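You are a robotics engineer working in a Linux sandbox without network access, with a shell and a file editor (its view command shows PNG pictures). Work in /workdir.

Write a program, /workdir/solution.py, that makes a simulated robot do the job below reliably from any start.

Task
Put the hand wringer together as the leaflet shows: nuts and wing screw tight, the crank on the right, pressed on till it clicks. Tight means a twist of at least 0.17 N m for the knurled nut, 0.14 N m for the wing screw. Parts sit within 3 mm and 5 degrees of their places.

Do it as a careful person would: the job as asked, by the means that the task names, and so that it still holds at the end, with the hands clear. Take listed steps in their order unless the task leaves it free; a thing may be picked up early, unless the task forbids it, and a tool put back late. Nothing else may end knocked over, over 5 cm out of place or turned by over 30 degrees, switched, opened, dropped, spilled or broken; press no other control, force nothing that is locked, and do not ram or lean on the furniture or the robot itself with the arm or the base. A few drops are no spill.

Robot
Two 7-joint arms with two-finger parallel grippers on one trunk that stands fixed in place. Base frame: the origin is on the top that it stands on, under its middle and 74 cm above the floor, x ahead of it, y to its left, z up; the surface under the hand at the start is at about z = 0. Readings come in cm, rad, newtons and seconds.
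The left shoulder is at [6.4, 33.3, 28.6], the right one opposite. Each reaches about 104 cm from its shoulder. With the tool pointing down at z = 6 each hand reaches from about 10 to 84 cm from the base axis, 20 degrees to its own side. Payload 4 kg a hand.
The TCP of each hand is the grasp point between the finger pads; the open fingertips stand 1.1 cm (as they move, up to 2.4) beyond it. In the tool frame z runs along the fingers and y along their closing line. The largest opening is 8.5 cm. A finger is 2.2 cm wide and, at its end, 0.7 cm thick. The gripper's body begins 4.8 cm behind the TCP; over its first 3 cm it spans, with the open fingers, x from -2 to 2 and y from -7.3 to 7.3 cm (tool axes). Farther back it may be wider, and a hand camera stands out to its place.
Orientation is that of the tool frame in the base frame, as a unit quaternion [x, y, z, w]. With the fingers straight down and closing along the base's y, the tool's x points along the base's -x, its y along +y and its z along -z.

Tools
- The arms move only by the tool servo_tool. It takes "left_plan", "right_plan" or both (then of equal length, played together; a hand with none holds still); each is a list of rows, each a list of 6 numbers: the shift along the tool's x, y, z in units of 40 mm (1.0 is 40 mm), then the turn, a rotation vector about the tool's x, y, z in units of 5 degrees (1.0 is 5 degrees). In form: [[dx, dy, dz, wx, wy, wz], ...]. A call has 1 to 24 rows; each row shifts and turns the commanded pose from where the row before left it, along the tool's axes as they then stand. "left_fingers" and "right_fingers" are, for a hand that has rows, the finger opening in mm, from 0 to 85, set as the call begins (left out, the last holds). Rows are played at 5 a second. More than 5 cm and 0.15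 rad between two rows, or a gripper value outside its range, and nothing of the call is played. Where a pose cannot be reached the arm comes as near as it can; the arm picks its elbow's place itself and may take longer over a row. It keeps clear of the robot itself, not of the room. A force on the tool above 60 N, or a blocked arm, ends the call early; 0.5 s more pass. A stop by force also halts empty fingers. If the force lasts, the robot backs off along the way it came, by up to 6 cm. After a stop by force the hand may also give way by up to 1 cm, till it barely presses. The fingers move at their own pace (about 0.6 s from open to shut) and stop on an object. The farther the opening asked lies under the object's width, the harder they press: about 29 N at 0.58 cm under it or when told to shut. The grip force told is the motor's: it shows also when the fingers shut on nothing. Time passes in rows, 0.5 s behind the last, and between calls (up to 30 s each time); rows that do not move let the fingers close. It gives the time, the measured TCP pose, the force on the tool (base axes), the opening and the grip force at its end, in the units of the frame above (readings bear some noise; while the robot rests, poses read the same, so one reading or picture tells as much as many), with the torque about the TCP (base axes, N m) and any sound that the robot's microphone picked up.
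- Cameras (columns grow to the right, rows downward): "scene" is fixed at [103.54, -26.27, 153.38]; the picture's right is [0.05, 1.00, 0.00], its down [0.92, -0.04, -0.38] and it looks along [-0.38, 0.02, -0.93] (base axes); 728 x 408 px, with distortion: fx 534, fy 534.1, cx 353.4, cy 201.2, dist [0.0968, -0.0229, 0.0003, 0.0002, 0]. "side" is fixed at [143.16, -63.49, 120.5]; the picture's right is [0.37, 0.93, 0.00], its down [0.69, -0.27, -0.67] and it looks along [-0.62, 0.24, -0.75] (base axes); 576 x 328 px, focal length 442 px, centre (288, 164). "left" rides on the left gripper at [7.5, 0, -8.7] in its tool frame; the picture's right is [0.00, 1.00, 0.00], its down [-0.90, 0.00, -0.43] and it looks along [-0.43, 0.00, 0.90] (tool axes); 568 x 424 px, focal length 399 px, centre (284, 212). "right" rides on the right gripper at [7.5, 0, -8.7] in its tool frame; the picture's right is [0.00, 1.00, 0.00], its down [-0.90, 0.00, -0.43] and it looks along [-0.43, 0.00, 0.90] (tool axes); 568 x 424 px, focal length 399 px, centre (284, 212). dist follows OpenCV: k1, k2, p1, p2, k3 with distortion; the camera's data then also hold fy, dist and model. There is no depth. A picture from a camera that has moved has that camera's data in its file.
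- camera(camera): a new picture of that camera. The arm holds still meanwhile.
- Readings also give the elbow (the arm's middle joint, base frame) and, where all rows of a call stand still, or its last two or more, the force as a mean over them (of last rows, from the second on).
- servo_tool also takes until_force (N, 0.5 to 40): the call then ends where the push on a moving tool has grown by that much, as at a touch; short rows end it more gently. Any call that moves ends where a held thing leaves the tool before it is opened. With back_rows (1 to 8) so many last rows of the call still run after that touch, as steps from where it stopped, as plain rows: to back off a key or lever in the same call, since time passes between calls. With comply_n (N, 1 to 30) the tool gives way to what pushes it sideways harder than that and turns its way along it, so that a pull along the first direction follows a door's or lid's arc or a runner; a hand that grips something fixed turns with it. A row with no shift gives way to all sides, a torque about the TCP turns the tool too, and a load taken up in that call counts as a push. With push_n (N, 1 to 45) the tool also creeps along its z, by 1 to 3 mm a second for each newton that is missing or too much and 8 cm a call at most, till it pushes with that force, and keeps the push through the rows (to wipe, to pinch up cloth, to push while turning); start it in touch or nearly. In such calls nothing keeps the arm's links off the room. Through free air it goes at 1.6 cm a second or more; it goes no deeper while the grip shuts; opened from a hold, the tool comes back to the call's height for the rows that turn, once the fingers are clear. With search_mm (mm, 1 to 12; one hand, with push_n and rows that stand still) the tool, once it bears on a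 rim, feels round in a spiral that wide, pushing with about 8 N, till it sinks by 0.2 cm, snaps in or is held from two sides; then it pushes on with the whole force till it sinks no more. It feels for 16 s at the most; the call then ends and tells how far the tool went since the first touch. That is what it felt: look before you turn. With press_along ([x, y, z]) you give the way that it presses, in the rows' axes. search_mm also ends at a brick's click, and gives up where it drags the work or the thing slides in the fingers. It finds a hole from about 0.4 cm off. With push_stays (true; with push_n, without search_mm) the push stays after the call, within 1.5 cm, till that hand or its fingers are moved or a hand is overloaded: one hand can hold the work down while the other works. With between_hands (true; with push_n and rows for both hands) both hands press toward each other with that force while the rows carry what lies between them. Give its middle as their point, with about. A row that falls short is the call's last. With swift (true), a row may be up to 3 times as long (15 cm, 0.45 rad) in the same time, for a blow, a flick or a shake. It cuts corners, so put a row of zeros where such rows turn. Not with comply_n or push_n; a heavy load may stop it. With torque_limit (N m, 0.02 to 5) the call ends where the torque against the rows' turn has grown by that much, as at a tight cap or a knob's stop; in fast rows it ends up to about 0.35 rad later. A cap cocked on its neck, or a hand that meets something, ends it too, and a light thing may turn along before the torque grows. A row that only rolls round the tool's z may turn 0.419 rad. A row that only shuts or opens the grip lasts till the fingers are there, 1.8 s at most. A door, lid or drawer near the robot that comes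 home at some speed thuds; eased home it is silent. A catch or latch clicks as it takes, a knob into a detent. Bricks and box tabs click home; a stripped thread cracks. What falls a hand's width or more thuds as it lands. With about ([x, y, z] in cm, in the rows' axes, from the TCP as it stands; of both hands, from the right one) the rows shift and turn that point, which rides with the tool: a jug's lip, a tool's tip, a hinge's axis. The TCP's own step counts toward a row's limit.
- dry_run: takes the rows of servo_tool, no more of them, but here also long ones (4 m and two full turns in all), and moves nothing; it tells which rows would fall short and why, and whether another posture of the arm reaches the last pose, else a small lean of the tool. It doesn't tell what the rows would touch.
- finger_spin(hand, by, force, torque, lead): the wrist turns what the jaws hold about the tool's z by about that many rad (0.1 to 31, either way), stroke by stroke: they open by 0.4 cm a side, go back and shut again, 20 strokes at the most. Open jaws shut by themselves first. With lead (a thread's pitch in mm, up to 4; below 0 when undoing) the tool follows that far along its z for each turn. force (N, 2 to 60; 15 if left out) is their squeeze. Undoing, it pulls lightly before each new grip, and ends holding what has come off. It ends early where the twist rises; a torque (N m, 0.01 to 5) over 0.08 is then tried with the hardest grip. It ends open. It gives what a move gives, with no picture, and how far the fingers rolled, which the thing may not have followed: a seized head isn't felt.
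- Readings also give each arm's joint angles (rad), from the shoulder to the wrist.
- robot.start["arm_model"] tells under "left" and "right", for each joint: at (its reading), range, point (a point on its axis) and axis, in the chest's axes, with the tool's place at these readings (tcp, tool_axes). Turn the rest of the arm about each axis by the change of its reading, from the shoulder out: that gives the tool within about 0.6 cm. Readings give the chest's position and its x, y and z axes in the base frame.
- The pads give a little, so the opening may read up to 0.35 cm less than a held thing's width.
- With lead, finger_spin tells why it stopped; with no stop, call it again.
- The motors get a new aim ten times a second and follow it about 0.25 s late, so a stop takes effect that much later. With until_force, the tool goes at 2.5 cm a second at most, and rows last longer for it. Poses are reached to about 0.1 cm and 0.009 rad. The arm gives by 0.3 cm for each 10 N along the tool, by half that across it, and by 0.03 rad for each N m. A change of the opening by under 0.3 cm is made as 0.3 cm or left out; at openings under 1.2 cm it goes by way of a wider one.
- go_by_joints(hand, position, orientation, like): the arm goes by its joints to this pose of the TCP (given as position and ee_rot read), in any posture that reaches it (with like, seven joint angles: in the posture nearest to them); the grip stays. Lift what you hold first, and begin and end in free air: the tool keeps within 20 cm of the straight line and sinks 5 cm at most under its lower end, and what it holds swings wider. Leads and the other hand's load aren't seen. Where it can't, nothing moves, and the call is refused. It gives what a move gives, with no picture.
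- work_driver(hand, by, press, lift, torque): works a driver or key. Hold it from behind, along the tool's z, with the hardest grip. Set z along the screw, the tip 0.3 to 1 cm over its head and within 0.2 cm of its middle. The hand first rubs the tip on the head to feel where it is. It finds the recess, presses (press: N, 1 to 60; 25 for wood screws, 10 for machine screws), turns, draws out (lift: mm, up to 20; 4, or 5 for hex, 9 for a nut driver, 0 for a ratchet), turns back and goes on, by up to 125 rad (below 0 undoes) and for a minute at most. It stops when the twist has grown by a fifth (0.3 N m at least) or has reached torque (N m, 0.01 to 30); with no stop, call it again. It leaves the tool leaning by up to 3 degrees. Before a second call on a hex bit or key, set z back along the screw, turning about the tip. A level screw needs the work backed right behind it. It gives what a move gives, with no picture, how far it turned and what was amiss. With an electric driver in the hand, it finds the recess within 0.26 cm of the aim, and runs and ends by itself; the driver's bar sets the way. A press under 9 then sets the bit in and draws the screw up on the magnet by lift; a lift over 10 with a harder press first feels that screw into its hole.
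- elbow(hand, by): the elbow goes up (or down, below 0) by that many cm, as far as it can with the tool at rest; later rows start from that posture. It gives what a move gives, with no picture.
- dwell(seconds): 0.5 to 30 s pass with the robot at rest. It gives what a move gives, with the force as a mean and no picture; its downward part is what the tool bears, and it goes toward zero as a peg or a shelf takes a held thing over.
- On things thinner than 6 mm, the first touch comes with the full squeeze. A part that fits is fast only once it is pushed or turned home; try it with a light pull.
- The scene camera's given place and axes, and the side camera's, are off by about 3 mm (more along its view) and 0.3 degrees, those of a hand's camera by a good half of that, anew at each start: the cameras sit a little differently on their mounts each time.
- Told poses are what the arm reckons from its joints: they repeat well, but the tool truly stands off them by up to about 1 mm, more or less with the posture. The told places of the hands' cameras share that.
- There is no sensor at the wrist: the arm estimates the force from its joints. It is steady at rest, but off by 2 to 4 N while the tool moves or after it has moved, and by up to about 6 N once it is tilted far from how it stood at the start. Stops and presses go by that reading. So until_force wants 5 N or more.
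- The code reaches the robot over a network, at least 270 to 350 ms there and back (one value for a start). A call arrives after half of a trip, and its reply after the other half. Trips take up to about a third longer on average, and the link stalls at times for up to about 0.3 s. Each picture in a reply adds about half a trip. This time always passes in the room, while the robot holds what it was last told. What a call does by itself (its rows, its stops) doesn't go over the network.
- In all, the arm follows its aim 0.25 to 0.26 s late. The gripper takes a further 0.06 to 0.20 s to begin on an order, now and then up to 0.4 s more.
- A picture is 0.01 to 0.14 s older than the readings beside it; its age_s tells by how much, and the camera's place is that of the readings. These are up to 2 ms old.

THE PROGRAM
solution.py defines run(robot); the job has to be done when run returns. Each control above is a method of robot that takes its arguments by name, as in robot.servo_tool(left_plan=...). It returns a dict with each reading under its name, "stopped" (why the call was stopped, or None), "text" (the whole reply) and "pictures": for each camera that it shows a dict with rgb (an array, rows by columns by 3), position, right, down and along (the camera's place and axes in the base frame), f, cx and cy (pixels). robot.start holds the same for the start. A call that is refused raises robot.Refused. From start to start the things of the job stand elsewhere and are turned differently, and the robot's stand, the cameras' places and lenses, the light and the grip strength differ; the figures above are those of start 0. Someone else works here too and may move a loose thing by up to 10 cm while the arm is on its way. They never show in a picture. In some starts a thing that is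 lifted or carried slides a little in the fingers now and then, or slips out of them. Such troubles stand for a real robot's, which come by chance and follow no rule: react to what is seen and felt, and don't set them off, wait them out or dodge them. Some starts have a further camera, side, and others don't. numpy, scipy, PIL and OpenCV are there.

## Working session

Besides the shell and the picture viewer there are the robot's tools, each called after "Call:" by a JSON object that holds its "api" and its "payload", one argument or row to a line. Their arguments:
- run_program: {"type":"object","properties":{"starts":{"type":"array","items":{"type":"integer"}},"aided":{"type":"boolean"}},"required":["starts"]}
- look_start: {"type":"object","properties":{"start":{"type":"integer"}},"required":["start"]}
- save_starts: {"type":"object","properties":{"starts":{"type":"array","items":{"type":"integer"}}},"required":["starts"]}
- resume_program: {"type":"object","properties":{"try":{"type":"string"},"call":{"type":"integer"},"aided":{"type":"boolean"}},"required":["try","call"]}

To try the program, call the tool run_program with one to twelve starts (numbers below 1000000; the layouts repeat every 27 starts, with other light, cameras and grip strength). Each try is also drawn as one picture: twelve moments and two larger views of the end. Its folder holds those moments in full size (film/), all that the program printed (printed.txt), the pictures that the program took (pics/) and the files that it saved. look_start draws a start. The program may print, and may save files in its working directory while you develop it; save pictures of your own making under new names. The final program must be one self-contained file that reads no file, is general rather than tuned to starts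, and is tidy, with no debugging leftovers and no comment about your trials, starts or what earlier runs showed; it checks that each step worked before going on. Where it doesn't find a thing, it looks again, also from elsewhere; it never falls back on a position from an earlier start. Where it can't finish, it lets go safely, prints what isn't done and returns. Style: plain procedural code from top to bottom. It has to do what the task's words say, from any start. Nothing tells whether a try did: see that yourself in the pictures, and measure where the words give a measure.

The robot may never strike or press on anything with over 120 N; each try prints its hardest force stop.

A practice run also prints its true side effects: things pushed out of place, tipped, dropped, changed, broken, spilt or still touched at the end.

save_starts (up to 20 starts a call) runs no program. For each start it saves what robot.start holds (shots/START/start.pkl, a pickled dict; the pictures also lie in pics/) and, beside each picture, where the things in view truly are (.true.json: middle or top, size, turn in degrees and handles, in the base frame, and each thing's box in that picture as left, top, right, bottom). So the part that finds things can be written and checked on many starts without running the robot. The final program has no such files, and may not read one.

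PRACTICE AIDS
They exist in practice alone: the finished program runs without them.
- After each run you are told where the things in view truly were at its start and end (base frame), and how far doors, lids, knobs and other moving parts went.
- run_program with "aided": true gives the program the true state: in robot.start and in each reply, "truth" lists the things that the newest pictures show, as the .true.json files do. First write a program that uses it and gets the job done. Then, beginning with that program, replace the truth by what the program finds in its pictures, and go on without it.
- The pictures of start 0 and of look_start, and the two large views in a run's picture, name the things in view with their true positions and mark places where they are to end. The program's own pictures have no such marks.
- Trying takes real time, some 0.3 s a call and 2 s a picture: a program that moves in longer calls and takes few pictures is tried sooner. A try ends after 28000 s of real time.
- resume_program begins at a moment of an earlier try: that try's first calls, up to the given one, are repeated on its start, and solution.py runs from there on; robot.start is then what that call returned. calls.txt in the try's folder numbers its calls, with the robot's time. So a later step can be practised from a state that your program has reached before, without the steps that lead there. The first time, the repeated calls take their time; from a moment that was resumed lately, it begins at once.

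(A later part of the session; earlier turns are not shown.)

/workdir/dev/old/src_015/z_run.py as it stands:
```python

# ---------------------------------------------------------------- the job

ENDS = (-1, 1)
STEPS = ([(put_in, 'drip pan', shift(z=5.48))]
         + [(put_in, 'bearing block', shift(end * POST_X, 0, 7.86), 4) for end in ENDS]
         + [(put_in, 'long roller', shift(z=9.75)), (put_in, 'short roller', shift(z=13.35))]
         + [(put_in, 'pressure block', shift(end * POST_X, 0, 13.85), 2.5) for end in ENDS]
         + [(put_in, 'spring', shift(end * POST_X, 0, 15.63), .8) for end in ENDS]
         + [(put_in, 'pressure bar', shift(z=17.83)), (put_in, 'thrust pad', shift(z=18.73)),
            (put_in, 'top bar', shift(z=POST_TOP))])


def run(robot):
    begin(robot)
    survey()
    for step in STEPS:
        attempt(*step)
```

View /workdir/v/a.png

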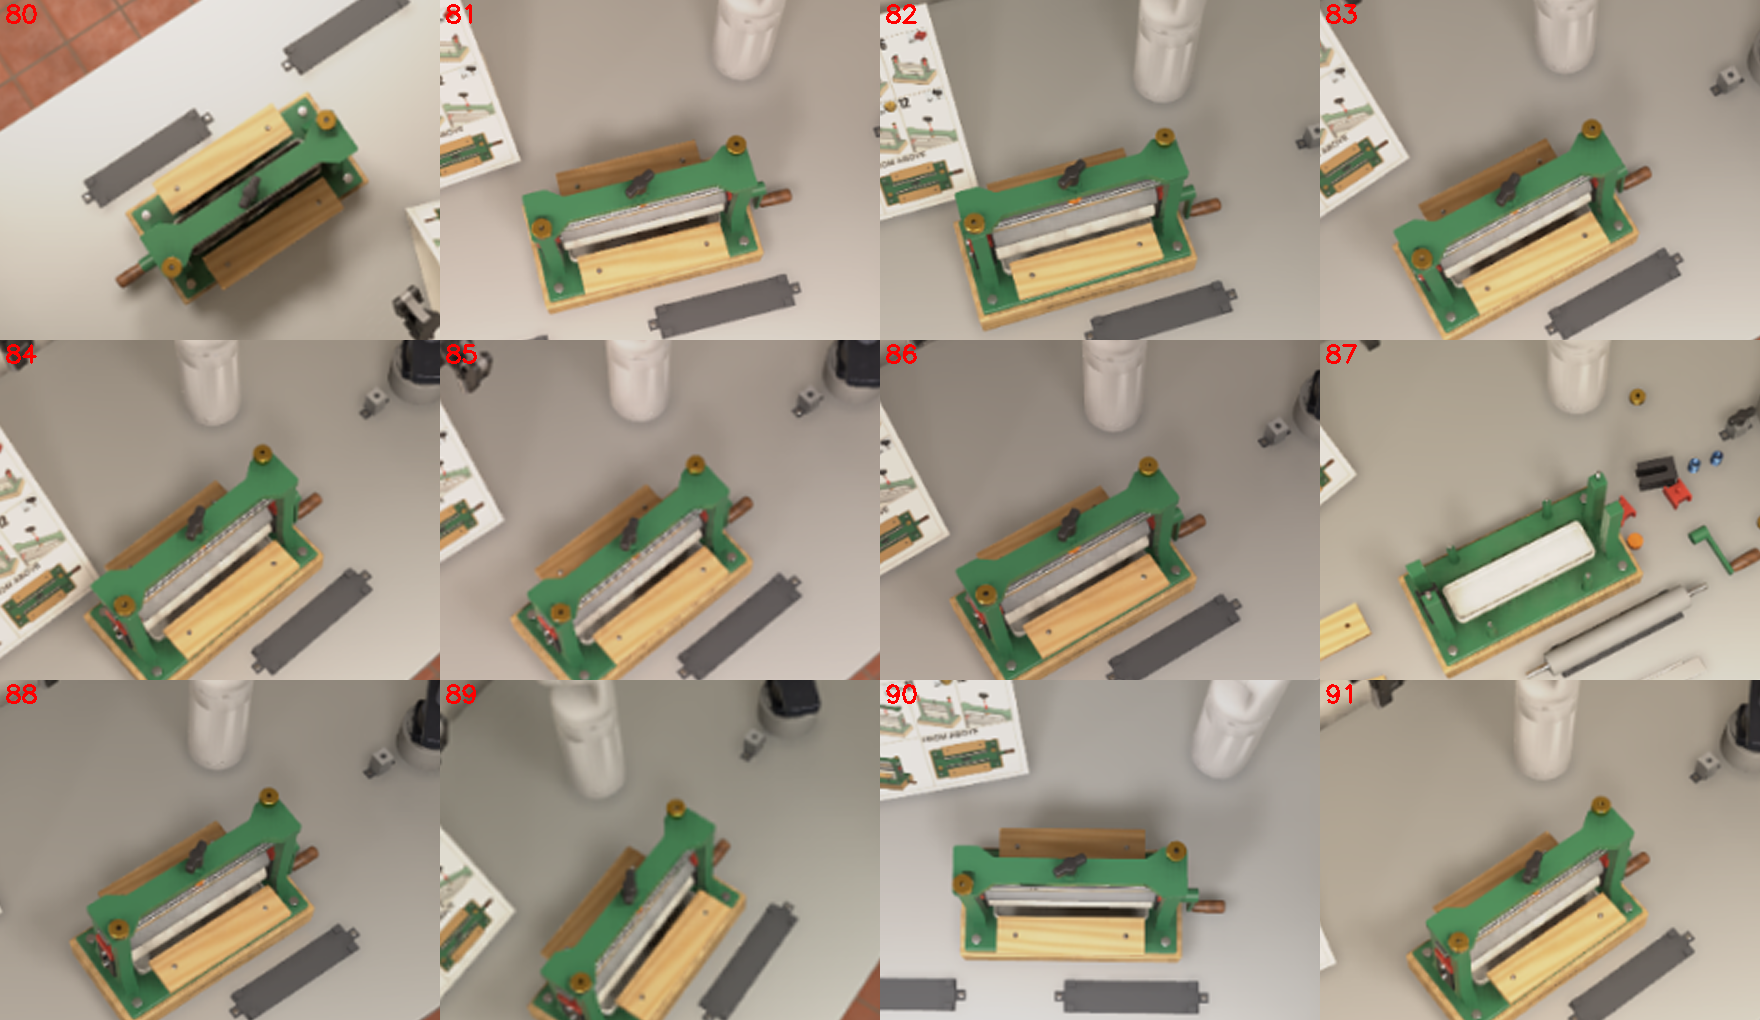

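```bash
cd /workdir; ls; cmp solution.py dev/final_v2.py && echo same; wc -l solution.py src/*.py; ls runs 2>/dev/null | tail -15; ls -d */039* 039* 2>/dev/null
```

```text
dev
pics
runs
shots
solution.py
src
start0
v
same
  1997 solution.py
   204 src/a_geometry.py
   190 src/b_parts.py
   316 src/c_seeing.py
   336 src/d_moving.py
   274 src/e_knowing.py
   126 src/f_planning.py
   219 src/g_handling.py
   285 src/h_fitting.py
    66 src/z_run.py
  4013 total
038_start77
038_start78
038_start79
039_start80
039_start81
039_start82
039_start83
039_start84
039_start85
039_start86
039_start87
039_start88
039_start89
039_start90
039_start91
runs/039_start80
runs/039_start81
runs/039_start82
runs/039_start83
runs/039_start84
runs/039_start85
runs/039_start86
runs/039_start87
runs/039_start88
runs/039_start89
runs/039_start90
runs/039_start91
```

```bash
cd /workdir; cat src/e_knowing.py
```

```text
# ---------------------------------------------------------------- finding the things

def add_thing(name, T=None):
    W.things.append(Record(name=name, sort=KINDS[name], T=T, fixed=not KINDS[name].holds, grip=None, astray=False,
                           askew=False, origins=[]))
    return W.things[-1]


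def calibrate(hand, shot):
    """Finds how the camera sits on its mount, and any strong colour cast, from the open fingers in its picture."""
    cast = np.log(shot['rgb'][-40:-10, np.r_[15:60, -60:-15]].mean((0, 1)) / FINGER_COLOUR)
    W.tint[hand] = np.exp(cast - np.clip(cast, cast.mean() - .08, cast.mean() + .08))
    view, y = view_of(shot, []), width(hand) / 2
    pads = shape(mirrored([finger(y, y + .155, 1.09, 1.09), finger(y + .155, y + .665, 1.09)], 'y'), spacing=.12)
    x, inner = pads.points[:, 0], np.abs(pads.points[:, 1]) < y + .01
    pads = only(pads, np.where(inner, (pads.points[:, 2] > -2.4) & (x < .8), x > .95))
    view.T = CAMERA
    T = np.eye(4)
    for reach in (.45, .25):
        T = fit(pads, T, [view], (.17, .17, .25, .1, .1, .1), reach=reach, pivot=CAMERA)
    W.mount[hand] = inv(T) @ CAMERA
    W.lens = dict(focal=view.focal, centre=view.centre, size=view.size)


def begin(robot):
    W.robot, W.reply, W.model = robot, robot.start, robot.start['arm_model']
    W.things, W.missed, W.frame = [], [], None
    for hand in HANDS:
        W.shoulder[hand] = np.array([*W.model[hand]['point'][0][:2], 0]) + W.reply['chest position']
        W.held[hand], W.offset[hand] = None, np.eye(4)
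        calibrate(hand, robot.start['pictures'][hand])


def patch(x, y, half_x, half_y):
    """Points on the table round a place given in the wringer's axes."""
    return apply(W.frame.T, box(np.linspace(x - half_x, x + half_x, 7), np.linspace(y - half_y, y + half_y, 5), (1.,)))


def middle_of(thing):
    return apply(thing.T, thing.sort.form.middle)


def twins(sort, T):
    return [T, T @ sort.twin] if sort.mark else [T]


def marked(sort, T, views, others):
    """How much the views speak for a pose rather than its twin, from -0.5 to 0.5."""
    score, in_view = support(sort.mark, T, views, others) if sort.mark else (0, 0)
    return score - .45 if in_view > .3 else 0.


def over_table(point):
    x, y, _ = apply(inv(W.frame.T), point) if W.frame else (0, 0, 0)
    return abs(x) < 76 and -29 < y < 47


def search(thing, views, centre, span, rests=None, reach=.5, count=5):
    """The best place for a thing within span of the centre: its support and its pose."""
    sort, others, found = thing.sort, bodies(thing), [(0., 0., None)]
    for rest in rests or sort.ready:
        poses = (T for T in candidates(sort, rest, views, centre, span, others) if over_table(T[:3, 3]))
        for guess in itertools.islice(poses, count):
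            for score, in_view, T in (settled(sort, T, views, others, reach) for T in twins(sort, guess)):
                if in_view > .6 and overlap((sort.form, T), others) < .12:
                    found.append((score * (1 + marked(sort, T, views, others)), score, T))
    return max(found, key=lambda one: one[0])[1:]


def find_frame(views):
    """Finds the wringer's frame and the leaflet, which stands behind it."""
    frame, leaflet = add_thing('frame'), add_thing('leaflet')
    score, frame.T = search(frame, views[-1:], (45, -15), 70, reach=1.2)
    if score < .3:
        score, frame.T = search(frame, views, (45, -15), 70, reach=1.2, count=10)
    if score < .2:
        raise Stuck('the frame is not to be seen')
    W.frame = frame
    find_leaflet(leaflet, views, W.frame.T[:2, 3], 55)
    if apply(inv(W.frame.T), middle_of(leaflet))[1] < 0:
        W.frame.T = W.frame.T @ turn(z=180)


def refit_frame(views):
    """The frame's edges repeat, so the fit to close views starts from several places."""
    for enough in (.7, .6, .45):
        starts = [W.frame.T @ pose(offset) for offset in box((-1.4, 0, 1.4), (-1.4, 0, 1.4), (0,))]
        for reach in (1.2, .8, .4):
            score, _, W.frame.T = max((settled(W.frame.sort, T, views, [], reach) for T in starts), key=lambda one: one[0])
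            starts = [W.frame.T]
        if score > enough:
            return
    raise Stuck('the frame does not show clearly')


def find_leaflet(leaflet, views, centre, span):
    others = bodies(leaflet)
    found = [settled(leaflet.sort, T, views, others, 2.5)
             for T in itertools.islice(candidates(leaflet.sort, leaflet.sort.ready[0], views, centre, span, others), 10)]
    found = [one for one in found if apply(inv(one[2]), W.frame.T[:3, 3])[1] < 0 and one[1] > .4]
    if not found:
        raise Stuck('the leaflet is not to be seen')
    leaflet.T = max(found, key=lambda one: one[0])[2]
    log('leaflet', max(found, key=lambda one: one[0])[:2], _loc(leaflet.T))


def nearer_hand(point):
    return min(HANDS, key=lambda hand: abs(np.linalg.norm((point - W.shoulder[hand])[:2]) - 45))


def look_round(places, distance, **options):
    """Pictures of the table at places in the wringer's axes, each by the hand that is better placed for it."""
    views, leaflet = [], W.things[1]
    for hand in HANDS:
        for place in places:
            points = patch(*place)
            x, y, _ = apply(inv(leaflet.T), points).T
            points = points[(y < -1) | (np.abs(x) > 23)]
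            if len(points) > 3 and hand == nearer_hand(points.mean(0)):
                park(other_hand(hand))
                if look(hand, points, distance, [] if any(place[:2]) else [W.frame], **options):
                    views.append(picture(hand))
    return views


SURVEY = [(x, y, 16, 10) for x, y in ((0, 0), (0, 15), (-30, 6), (-30, -17), (0, -19), (30, -19), (32, 0), (32, 15))] \
    + [(18, 12, 8, 6)]
ROUND_FRAME = [(x, y, 8, 4) for x in (-10, 10) for y in (-9, 9)] + [(x, 0, 4, 8) for x in (-19, 19)]


def possible(thing, T):
    """Whether a thing could lie so: over the table, borne by something, and not inside anything."""
    body, others = (thing.sort.form, T), bodies(thing)
    lowest = apply(T, thing.sort.form.corners)[:, 2].min()
    return lowest > -.5 and min(lowest, gap(body, others)) < .6 and overlap(body, others) < .15


def guesses(thing, views, centre, span):
    """Poses in which the views may show a thing within span of the centre, the likelier first."""
    sort, others = thing.sort, bodies(thing)
    found, spots = [search(thing, views, centre, span, [*sort.ready, *sort.rests], count=3 + span // 12)], []
    known = [body_of(one) for one in W.things if one.T is not None and not one.astray
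             and one.sort.colour in (sort.colour, 'print', 'wood' if sort.colour in ('orange', 'brass') else None)]
    for view in () if sort.long else views:
        for spot in patches(view, sort.colour, known, others):
            x, y, z = apply(inv(W.frame.T), spot)
            on_base = abs(x) < 17.2 and abs(y) < 9.2 and z < 5.6
            if over_table(spot) and not on_base and all(np.linalg.norm(spot - one) > 2 for one in spots):
                spots.append(spot)
    starts = [pose(spot - sort.form.middle) for spot in sorted(spots, key=lambda spot: np.linalg.norm(spot - centre))]
    if sort.long and thing.T is not None:
        starts = [shift(z=z - centre[2]) @ thing.T for z in np.arange(2, centre[2] + 3, 5)]
    for T in starts[:5 + span // 8]:
        points = apply(T, sort.form.inner[:20])
        near = sorted((view for view in views if in_sight(view, points, others).mean() > .2),
                      key=lambda view: np.linalg.norm(view.T[:3, 3] - points[0]))
        if near:
            score, in_view, T = tumbled(sort, T, near[:3], others, 3 if sort.long else .6)
            found.append((score * min(1, in_view + .4) * (.9 if possible(thing, T) else .7), T))
    if thing.T is not None:
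        found.append(settled(sort, thing.T, views, others, slack=(.5, .5, .5, 3, 3, 3))[::2])
    log('  guesses', thing.name, span, [(round(float(score), 2), apply(inv(W.frame.T) @ T, sort.form.middle).round(1).tolist()) for score, T in found if T is not None])
    return [T for score, T in sorted(found, key=lambda one: -one[0])
            if score > .3 and overlap((sort.form, T), others) < .5]


def inspect(thing, guess):
    """Looks closely, from three sides, whether a thing is near that pose, and how it lies."""
    sort, others, points, views = thing.sort, bodies(thing), apply(guess, thing.sort.form.inner), []
    hand = nearer_hand(points.mean(0))
    for hand in (hand, other_hand(hand)):
        while len(views) < 3:
            park(other_hand(hand))
            if not look(hand, points, 18 + 1.5 * sort.form.radius, [thing], (0, 20, 40, 55), [view.T[:3, 3] for view in views]):
                break
            views.append(picture(hand))
        if len(views) > 1:
            break
    if not views:
        return False
    askew, in_view, T = first = tumbled(sort, guess, views, others)
    if sort.long and askew < .75:
        wider = tumbled(sort, tumbled(sort, guess, views, others, 2)[2], views, others)
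        askew, in_view, T = max(first, wider, key=lambda one: one[0])
    level, rest = search(thing, views, apply(T, sort.form.middle), 2.5, [*sort.ready, *sort.rests], .3, 3)
    log('  inspect', thing.name, len(views), 'askew', askew, in_view, _loc(T), 'level', level, rest is not None and _loc(rest))
    if level > max(.45, askew - .1):
        thing.T, thing.astray, thing.askew = rest, False, False
    elif askew > (.65 if sort.long else .45) and in_view > .25 and possible(thing, T):
        T = max(twins(sort, T), key=lambda T: marked(sort, T, views, others))
        thing.astray, thing.askew = False, not sort.long or T[2, 2] < .985 or gap((sort.form, T), others) < .4
        thing.T = T if thing.askew else shift(*T[:2, 3]) @ turn(z=bearing_of(T[:, 0])) @ sort.rests[0]
    else:
        return False
    _truth([thing.name])
    return True


def try_out(thing, poses, tried):
    """Inspects the poses whose places have not been tried yet. True if the thing is at one of them."""
    for T in poses:
        spot = apply(T, thing.sort.form.middle)
        if all(np.linalg.norm(spot - one) > 1.5 for one in tried):
            tried.append(spot)
            if inspect(thing, T):
                return True
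    return False


def find_again(thing, views):
    """Looks for a thing that is not where it was: from above, then further round, then about the frame."""
    last, centre, thing.astray = thing.T, middle_of(thing), True
    x, y, _ = apply(inv(W.frame.T), centre)
    tried = []
    for places, span, leans in (([(x, y, 12, 12)], 15, (0, 20)),
                                ([(x + dx, y + dy, 12, 9) for dx in (-12, 12) for dy in (-9, 9)], 28, (0, 20, 40)),
                                (SURVEY, 80, (0, 20, 40)), (ROUND_FRAME, 30, (40, 55))):
        views = views + look_round(places, max(36, centre[2] + 22), leans=leans)
        tried = tried if span != 30 else []
        if try_out(thing, guesses(thing, views, centre, span)[:3] + [last] * (span > 15), tried):
            return
    raise Stuck(f'the {thing.name} is nowhere to be seen')


def take_stock(views):
    """Places the parts that the views show plainly, and then inspects the likely places of the others."""
    for closely in (False, True):
        for thing in [thing for thing in W.things if thing.T is None]:
            if closely:
                try_out(thing, guesses(thing, views, W.frame.T[:3, 3], 58)[:3], [])
            else:
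                score, T = search(thing, views, W.frame.T[:2, 3], 58)
                log('found', thing.name, round(score, 2), _loc(T) if T is not None else None)
                thing.T = T if score > .55 else None
            if thing.T is not None and thing.T[2, 3] > 2 and thing.name in STANDS:
                add_thing(STANDS[thing.name], shift(z=-thing.T[2, 3]) @ thing.T)


def survey():
    """Finds the frame and all the parts."""
    views = [view_of(shot, robot_bodies(), W.tint.get(camera, 1.)) for camera, shot in W.robot.start['pictures'].items()]
    for hand in ('left', 'right'):
        unfold(hand)
    views.append(picture('scene'))
    find_frame(views)
    close = look_round(SURVEY, 40)
    refit_frame([view for view in close if view.camera == 'right'])
    log('frame', _dv.fmt(W.frame.T))
    find_leaflet(W.things[1], views + close, W.things[1].T[:2, 3], 25)
    for name, sort in KINDS.items():
        for _ in range((name in PAIRS) + 1 if sort.holds else 0):
            add_thing(name)
    take_stock(close)
    if any(thing.T is None for thing in W.things):
        take_stock(close + look_round([(x + 5, y - 4, 12, 8) for x, y, _, _ in SURVEY], 32, leans=(20, 40)))
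    missing = [thing.name for thing in W.things if thing.T is None]
    if missing:
        raise Stuck('not found: ' + ', '.join(missing))


def check_round(thing, view):
    """Refits a thing and its neighbours to a close view. False if any of them had gone from its place."""
    gone = []
    for one in loose():
        if one is thing or gap(body_of(thing), [body_of(one)], 7) < 7:
            score, in_view, T = settled(one.sort, one.T, [view], bodies(one), slack=(.3, .3, .02, .1, .1, 3))
            log('  check', one.name, round(score, 2), round(in_view, 2), steps_of(inv(one.T) @ T).round(2))
            if score > .4 and (one is thing or in_view > .8):
                one.T = T
            elif score < (.4 if one is thing else .2) and in_view > (.2 if one is thing else .6):
                gone.append(one)
    for one in gone:
        find_again(one, [view])
    return not gone
```

```bash
cd /workdir; cat src/g_handling.py src/z_run.py; cat runs/039_start87/printed.txt; ls runs/039_start87/pics | tr '\n' ' '
```

```text
# ---------------------------------------------------------------- picking up and putting down

def rest(hand, rows=3, **options):
    return play(hand, [tool(hand)] * rows, **options)


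def ease(hand, T, way=UP):
    """Comes to a pose closely, from just short of it: the arm does not follow the very shortest moves."""
    return play(hand, straight(tool(hand), pose(.5 * way) @ T, 2) + [pose(.25 * way) @ T, T])


def feel(hand, T, force=7, step=.45):
    """Moves to the pose, or till the hand meets something. Returns how far short it stopped."""
    short = np.inf
    for _ in range(4):
        play(hand, straight(tool(hand), T, step), until_force=force)
        before, short = short, apart(tool(hand), T)[0]
        if short < .25 or short > before - .15:
            break
    return short


def push(hand, way, force, rows=10, **options):
    """Presses against the way with this force."""
    call('servo_tool', **{hand + '_plan': [[0] * 6] * rows}, push_n=force,
         press_along=(-way @ tool(hand)[:3, :3]).tolist(), **options)
    follow_load(hand)


def withdraw(hand, by=5):
    """Draws the hand back, upward or along its fingers, whichever leaves it more room."""
    others, ends = obstacles(hand), (shift(z=by) @ tool(hand), tool(hand) @ shift(z=-by))
    rooms = [sum(clearance(T, width(hand), others, enough=.3) for T in straight(tool(hand), end, by / 5.5)) for end in ends]
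    move(hand, ends[np.argmax(rooms)], 1.2)


def in_hand(hand, views, tool_pose, trust=.16):
    """Refits the held thing, which counts as having slid only if that fits better by trust. Returns its support."""
    follow_load(hand)
    thing = W.held[hand]
    form, others, pivot = thing.sort.form, bodies(thing), tool_pose @ shift(z=tips_of(thing.width) - .6)
    slack = (.07, 0, .01 if thing.sort.long else .06, 0, .15, 0) if len(views) > 1 else (.05, 0, .015, 0, .03, 0)
    fits = [fit(form, pivot @ shift(x) @ inv(pivot) @ tool_pose @ thing.grip, views, slack, others, .25, pivot)
            for x in ((0, -.3, .3) if thing.sort.long and len(views) > 1 else (0,))]
    best = max(fits, key=lambda T: support(form, T, views, others, across=pivot[:3, 0])[0])
    score = steady = support(form, best, views, others)[0]
    for x, z, angle in [(0, 0, 0)] + list(itertools.product((-.5, .5), (0, .6), (-30 / form.radius, 30 / form.radius))):
        T = pivot @ shift(x, 0, z) @ turn(y=angle) @ inv(pivot) @ tool_pose @ thing.grip
        for reach in (.6, .25):
            T = fit(form, T, views, (.3, 0, .3, 0, 5, 0), others, reach, pivot)
        slid, step = support(form, T, views, others)[0], steps_of(inv(pivot) @ T @ inv(tool_pose @ thing.grip) @ pivot)
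        doubt = min(.2, max(-step[2], 0) / 2 + abs(step[4]) / 50) + (abs(step[2]) > 1) + (len(views) < 2) / 6
        if slid > max(score, steady + trust + doubt):
            best, score = T, slid
        if score > .68:
            break
    log('  in hand', len(views), steady, score, steps_of(inv(pivot) @ best @ inv(thing.grip) @ inv(tool_pose) @ pivot).round(2)[[0, 2, 4]])
    thing.grip = inv(tool_pose) @ best
    thing.T = tool(hand) @ thing.grip
    return score


def pick(plan):
    """Takes a thing up in the planned hold. False if the hand cannot get there."""
    thing, hand, hold = plan.thing, plan.hand, plan.hold
    park(other_hand(hand))
    goal = thing.T @ hold.T
    way, this_hold = way_in(goal), (hand, shift(z=6) @ goal)
    if not travel(hand, pose(6 * way) @ goal, OPEN if thing.sort.form.radius > 5 else min(OPEN, hold.width + 3.5), [goal]):
        W.missed.append(this_hold)
        park(hand)
        return False
    if not check_round(thing, picture(hand)):
        raise Mishap(f'something has been moved near the {thing.name}')
    goal = thing.T @ hold.T
    rooms = (jaw_room(goal, hold.width, body_of(thing), obstacles(hand, thing), margin) for margin in (.2, .05))
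    opening = next(filter(None, rooms), None)
    W.missed.append(this_hold)
    if not opening:
        return False
    over = apply(thing.T, thing.sort.form.corners)[:, 2].max() + 1 - apply(goal, (0, 0, 2.4))[2]
    move(hand, pose(np.clip(over, 2.5, 5.5) * way) @ goal, 2, opening=opening)
    if feel(hand, goal) > .3:
        raise Mishap(f'the fingers met something over the {thing.name}')
    rest(hand, opening=max(hold.width - .7, 0))
    if abs(width(hand) - hold.width + .1) > .4:
        rest(hand, opening=opening)
        thing.astray = True
        raise Mishap(f'the fingers did not close on the {thing.name}')
    rise = next((up for up in np.arange(4, 13, .5) if gap((thing.sort.form, shift(z=up - 1.5) @ thing.T), bodies(thing)) > .25
                 or not passes(goal, UP, [up + .5], [hold.width], bodies(thing), .1)), 13)
    thing.grip = twist(steps_of(inv(tool(hand)) @ goal) * (1, 0, 1, 0, 1, 0)) @ inv(hold.T)
    thing.width, thing.origins, W.held[hand] = hold.width, [] if thing.askew else [thing.T], thing
    if feel(hand, shift(z=rise) @ goal, 20) > 1:
        let_go(hand)
        thing.astray = True
        raise Mishap(f'the {thing.name} does not come up')
    W.missed.pop()
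    return True


def let_go(hand, wider=.8):
    thing, W.held[hand] = W.held[hand], None
    thing.grip = None
    rest(hand, opening=thing.width + wider)


def put_down(hand, targets=()):
    """Sets the held thing down: at one of the targets, where it came from, wherever there is room, or else right here."""
    thing = W.held[hand]
    park(other_hand(hand))
    as_held = turn(z=-bearing_of(thing.T[:, 0])) @ pose(rotation=thing.T[:3, :3])
    leaning = [[resting(thing.sort.form, *steps_of(as_held)[3:] * share)] for share in (.65, 1)[not thing.sort.long:]]
    anywhere = (T for rests in [thing.sort.rests] + leaning for place in places(thing, rests) for T in place.poses)
    for target in itertools.chain(targets, thing.origins, anywhere):
        goal, hover = target @ inv(thing.grip), max(3, backing(thing.sort, target, UP, bodies(thing), .4, 5) + 1)
        if (effort(hand, goal, hover * UP) < np.inf and gap((thing.sort.form, target), [body_of(one) for one in loose()]) > .1
                and passes(goal, UP, (.2, 2), (thing.width + 1.2, thing.width), obstacles(hand), .1)
                and travel(hand, shift(z=hover) @ goal, beyond=[goal])):
            break
    else:
        target, hover = shift(z=-apply(thing.T, thing.sort.form.corners)[:, 2].min()) @ thing.T, None
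    in_hand(hand, [picture(hand)], tool(hand))
    goal = target @ inv(thing.grip)
    if hover:
        move(hand, shift(z=hover - 1.5) @ goal, 1.5)
    short = feel(hand, shift(z=-.3) @ goal, 5, .2)
    log('  put down', _loc(target), short)
    let_go(hand, 1.2)
    thing.T, thing.astray, thing.askew = shift(z=max(short - .4, 0) * (short > .8)) @ target, short > .8 or not hover, False
    withdraw(hand, 6)
    if thing.astray:
        raise Mishap(f'the {thing.name} has come down on something')


def point_at(thing, point, way, onward):
    """Brings the shut fingertips before a point of a thing that faces that way, with room to go onward from it.

    Returns the hand and the pose in which it touches the point; or None."""
    tips, options = np.concatenate(mirrored([finger(0, .68, tips_of(0))], 'y')), []
    for side, lean, angle in itertools.product(range(0, 360, 15), (15, 30, 45, 60), (0, 180)):
        T = turn(z=side) @ turn(y=lean) @ turn(z=angle) @ DOWN
        if T[:3, 2] @ way < -.6:
            depths = apply(T, tips) @ way
            T = pose(point - apply(T, tips)[depths < depths.min() + .05].mean(0)) @ T
            options += [(effort(hand, T, 2 * way) + 4 * abs(T[:3, 1] @ way), hand, T) for hand in HANDS]
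    others = standing_obstacles(thing)
    for cost, hand, T in sorted(options, key=lambda option: option[0]):
        if cost < np.inf and passes(T, way, (0, 2), [0], others, .1) and passes(T, onward, (.5, 1), [0], others, .1):
            park(other_hand(hand))
            if travel(hand, pose(2 * way) @ T, 0, [T]):
                T = inv(on_frame(hand).offset) @ T
                ease(hand, pose(1.5 * way) @ T, way)
                return hand, T
    return None


def drag(thing):
    """Draws a thing toward more room, with the shut fingertips on top of it. False if no hand gets to it."""
    form, others = thing.sort.form, bodies(thing)
    ways = [turn(z=angle)[:3, 0] * 3.5 for angle in range(0, 360, 15)]
    rooms = [[gap((form, pose(share * way + .3 * UP) @ thing.T), others, 4) for share in (.3, .6, 1)] for way in ways]
    scores = [sum(room) + 5 * min(*room, 0) + W.chance.uniform() for room in rooms]
    inner = sorted(apply(thing.T, form.inner), key=lambda point: np.linalg.norm((point - middle_of(thing))[:2]))
    for point, k in itertools.product(inner[:60:12], np.argsort(scores)[:-4:-1]):
        ray = np.linspace(point + 12 * UP, point, 240)
        top = ray[1:][~hidden(ray[1:], ray[0], [body_of(thing)])][-1]
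        touch = on_table(form, pose(ways[k]) @ thing.T) and point_at(thing, top, UP, ways[k])
        if touch:
            hand, T = touch
            feel(hand, shift(z=-.8) @ T, 5, .3)
            move(hand, pose(ways[k]) @ tool(hand), .4, push_n=6, press_along=(-tool(hand)[2, :3]).tolist())
            thing.T = pose(.6 * ways[k]) @ thing.T
            withdraw(hand)
            return True
    return False


def dislodge(thing, goal):
    """Makes room round a thing that the hand cannot take as it lies: lifts it out, or else a neighbour, or drags it."""
    neighbours = (one for one in loose() if one is not thing and gap(body_of(thing), [body_of(one)], 5) < 5
                  and any(rescues(thing, one)))
    holds = itertools.chain(rescues(thing), itertools.chain.from_iterable(map(rescues, neighbours)))
    plan = next(filter(pick, itertools.islice(holds, 6)), None)
    if plan:
        log('rescue', plan.thing.name, plan.hand, plan.hold.width, plan.hold.cost)
        wanted, thing = thing, plan.thing
        spots = [place.poses for place in places(thing, thing.sort.rests) if np.hypot(*(place.poses[0] - thing.T)[:2, 3]) > 4]
        handy = (poses for poses in spots if thing is wanted and any(plans(thing, poses[0], goal, {})))
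        thing.origins = []
        put_down(plan.hand, itertools.chain.from_iterable(itertools.chain(handy, spots)))
    elif not drag(thing):
        return False
    if not inspect(thing, thing.T):
        find_again(thing, [])
    return True


def fetch(name, goal):
    """Takes up a part of that name so that it can go to the goal, after setting it down elsewhere if need be."""
    setbacks = 0
    while setbacks < 25:
        things = sorted((thing for thing in loose() if thing.name == name), key=lambda thing: apart(thing.T, goal.poses[0])[0])
        plan = next(itertools.chain(*[plans(thing, thing.T, goal, {}) for thing in things if not thing.askew],
                                    *[relays(thing, goal) for thing in things]), None)
        setbacks += 1 if plan else 5
        log('none' if not plan else 'plan' if plan.goal is goal else 'relay', name, *([plan.hand, plan.hold.cost, _loc(plan.thing.T @ plan.hold.T)] if plan else []))
        if not plan and not any(dislodge(thing, goal) for thing in things):
            break
        if plan and pick(plan):
            if plan.goal is goal:
                return plan
            put_down(plan.hand, [plan.target])
    W.missed = []
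    for thing in things:
        thing.astray = True
    raise Mishap(f'the {name} cannot be taken up')


# ---------------------------------------------------------------- the job

def regroup():
    """After a mishap: sets down what the hands still hold, draws them clear and finds what has gone astray."""
    for hand in HANDS:
        thing = W.held[hand]
        if thing:
            put_down(hand)
            thing.astray = True
        elif clearance(tool(hand), width(hand), bodies(), enough=2.5) < 2.5:
            withdraw(hand)
    for thing in W.things:
        if thing.astray:
            find_again(thing, [])


def attempt(step, *arguments):
    W.missed, trouble = [], None
    for _ in range(12):
        try:
            if trouble:
                regroup()
            return step(*arguments)
        except (Mishap, W.robot.Refused) as mishap:
            log('MISHAP', mishap)
            trouble = mishap
    raise Stuck(trouble)


ENDS = (-1, 1)
STEPS = ([(put_in, 'drip pan', shift(z=5.48))]
         + [(put_in, 'bearing block', shift(end * POST_X, 0, 7.86), 4) for end in ENDS]
         + [(put_in, 'long roller', shift(z=ROLLER_Z)), (put_in, 'short roller', shift(z=13.35))]
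         + [(put_in, 'pressure block', shift(end * POST_X, 0, 13.78), 2.5) for end in ENDS]
         + [(put_in, 'spring', shift(end * POST_X, 0, 15.56), .6) for end in ENDS]
         + [(put_in, 'pressure bar', shift(z=17.76)), (put_in, 'thrust pad', shift(z=.9), 0., 'pressure bar'),
            (put_in, 'top bar', shift(z=POST_TOP))]
         + [(screw_nut, end) for end in ENDS] + [(screw_wings,)] + [(lay_board, side) for side in ENDS] + [(press_crank,)])


def clear_away(hand):
    """Leaves the hand empty and away from the work."""
    if W.held[hand]:
        with suppress(Mishap):
            put_down(hand)
    if clearance(tool(hand), width(hand), bodies(), enough=2.5) < 2.5:
        withdraw(hand)
    park(hand)


def run(robot):
    begin(robot)
    try:
        survey()
        for step in STEPS:
            attempt(*step)
        print('The wringer is put together.')
    except (Stuck, robot.Refused) as trouble:
        print(f'Stopped: {trouble}. Not in place:', ', '.join(thing.name for thing in W.things if not thing.fixed) or 'all parts')
    for hand in sorted(HANDS, key=lambda hand: not W.held[hand]) if W.frame else ():
        try:
            clear_away(hand)
        except (Stuck, Mishap, robot.Refused) as trouble:
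            print(f'The {hand} hand stays where it is: {trouble}.')
Stopped: something has been moved near the bearing block. Not in place: top bar, feed board, feed board, long roller, short roller, pressure bar, crank, pressure block, pressure block, spring, spring, thrust pad, knurled nut, knurled nut, bearing block, wing screw
000_left.json 000_left.png 000_right.json 000_right.png 000_scene.json 000_scene.png 000_side.json 000_side.png 005_scene.json 005_scene.png 010_right.json 010_right.png 013_right.json 013_right.png 018_right.json 018_right.png 021_right.json 021_right.png 025_right.json 025_right.png 029_right.json 029_right.png 038_left.json 038_left.png 044_left.json 044_left.png 049_left.json 049_left.png 058_right.json 058_right.png 068_right.json 068_right.png 074_right.json 074_right.png 075_left.json 075_left.png 078_right.json 078_right.png 079_left.json 079_left.png 084_right.json 084_right.png 085_left.json 085_left.png 094_right.json 094_right.png 105_right.json 105_right.png 113_left.json 113_left.png 122_left.json 122_left.png 137_left.json 137_left.png 150_right.json 150_right.png 159_right.json 159_right.png 171_right.json 171_right.png 185_right.json 185_right.png 186_left.json 186_left.png 189_right.json 189_right.png 190_left.json 190_left.png 195_right.json 195_right.png 197_left.json 197_left.png 209_left.json 209_left.png 216_left.json 216_left.png 220_left.json 220_left.png 228_left.json 228_left.png 237_left.json 237_left.png 247_left.json 247_left.png 254_left.json 254_left.png 258_left.json 258_left.png 267_left.json 267_left.png 276_left.json 276_left.png 287_left.json 287_left.png 294_left.json 294_left.png 297_left.json 297_left.png 307_left.json 307_left.png 315_left.json 315_left.png 325_left.json 325_left.png 332_left.json 332_left.png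 336_left.json 336_left.png 345_left.json 345_left.png 353_left.json 353_left.png 363_left.json 363_left.png 369_left.json 369_left.png 374_left.json 374_left.png 383_left.json 383_left.png 391_left.json 391_left.png 402_left.json 402_left.png 409_left.json 409_left.png 412_left.json 412_left.png 422_left.json 422_left.png 431_left.json 431_left.png 443_left.json 443_left.png 450_left.json 450_left.png 453_left.json 453_left.png 463_left.json 463_left.png 471_left.json 471_left.png 482_left.json 482_left.png 490_left.json 490_left.png 493_left.json 493_left.png 502_left.json 502_left.png 511_left.json 511_left.png 520_left.json 520_left.png 527_left.json 527_left.png 530_left.json 530_left.png 540_left.json 540_left.png 548_left.json 548_left.png 557_left.json 557_left.png 565_left.json 565_left.png 568_left.json 568_left.png 577_left.json 577_left.png 586_left.json 586_left.png 596_left.json 596_left.png 602_left.json 602_left.png 606_left.json 606_left.png 615_left.json 615_left.png 624_left.json 624_left.png 634_left.json 634_left.png 641_left.json 641_left.png 644_left.json 644_left.png 652_left.json 652_left.png 661_left.json 661_left.png 
```

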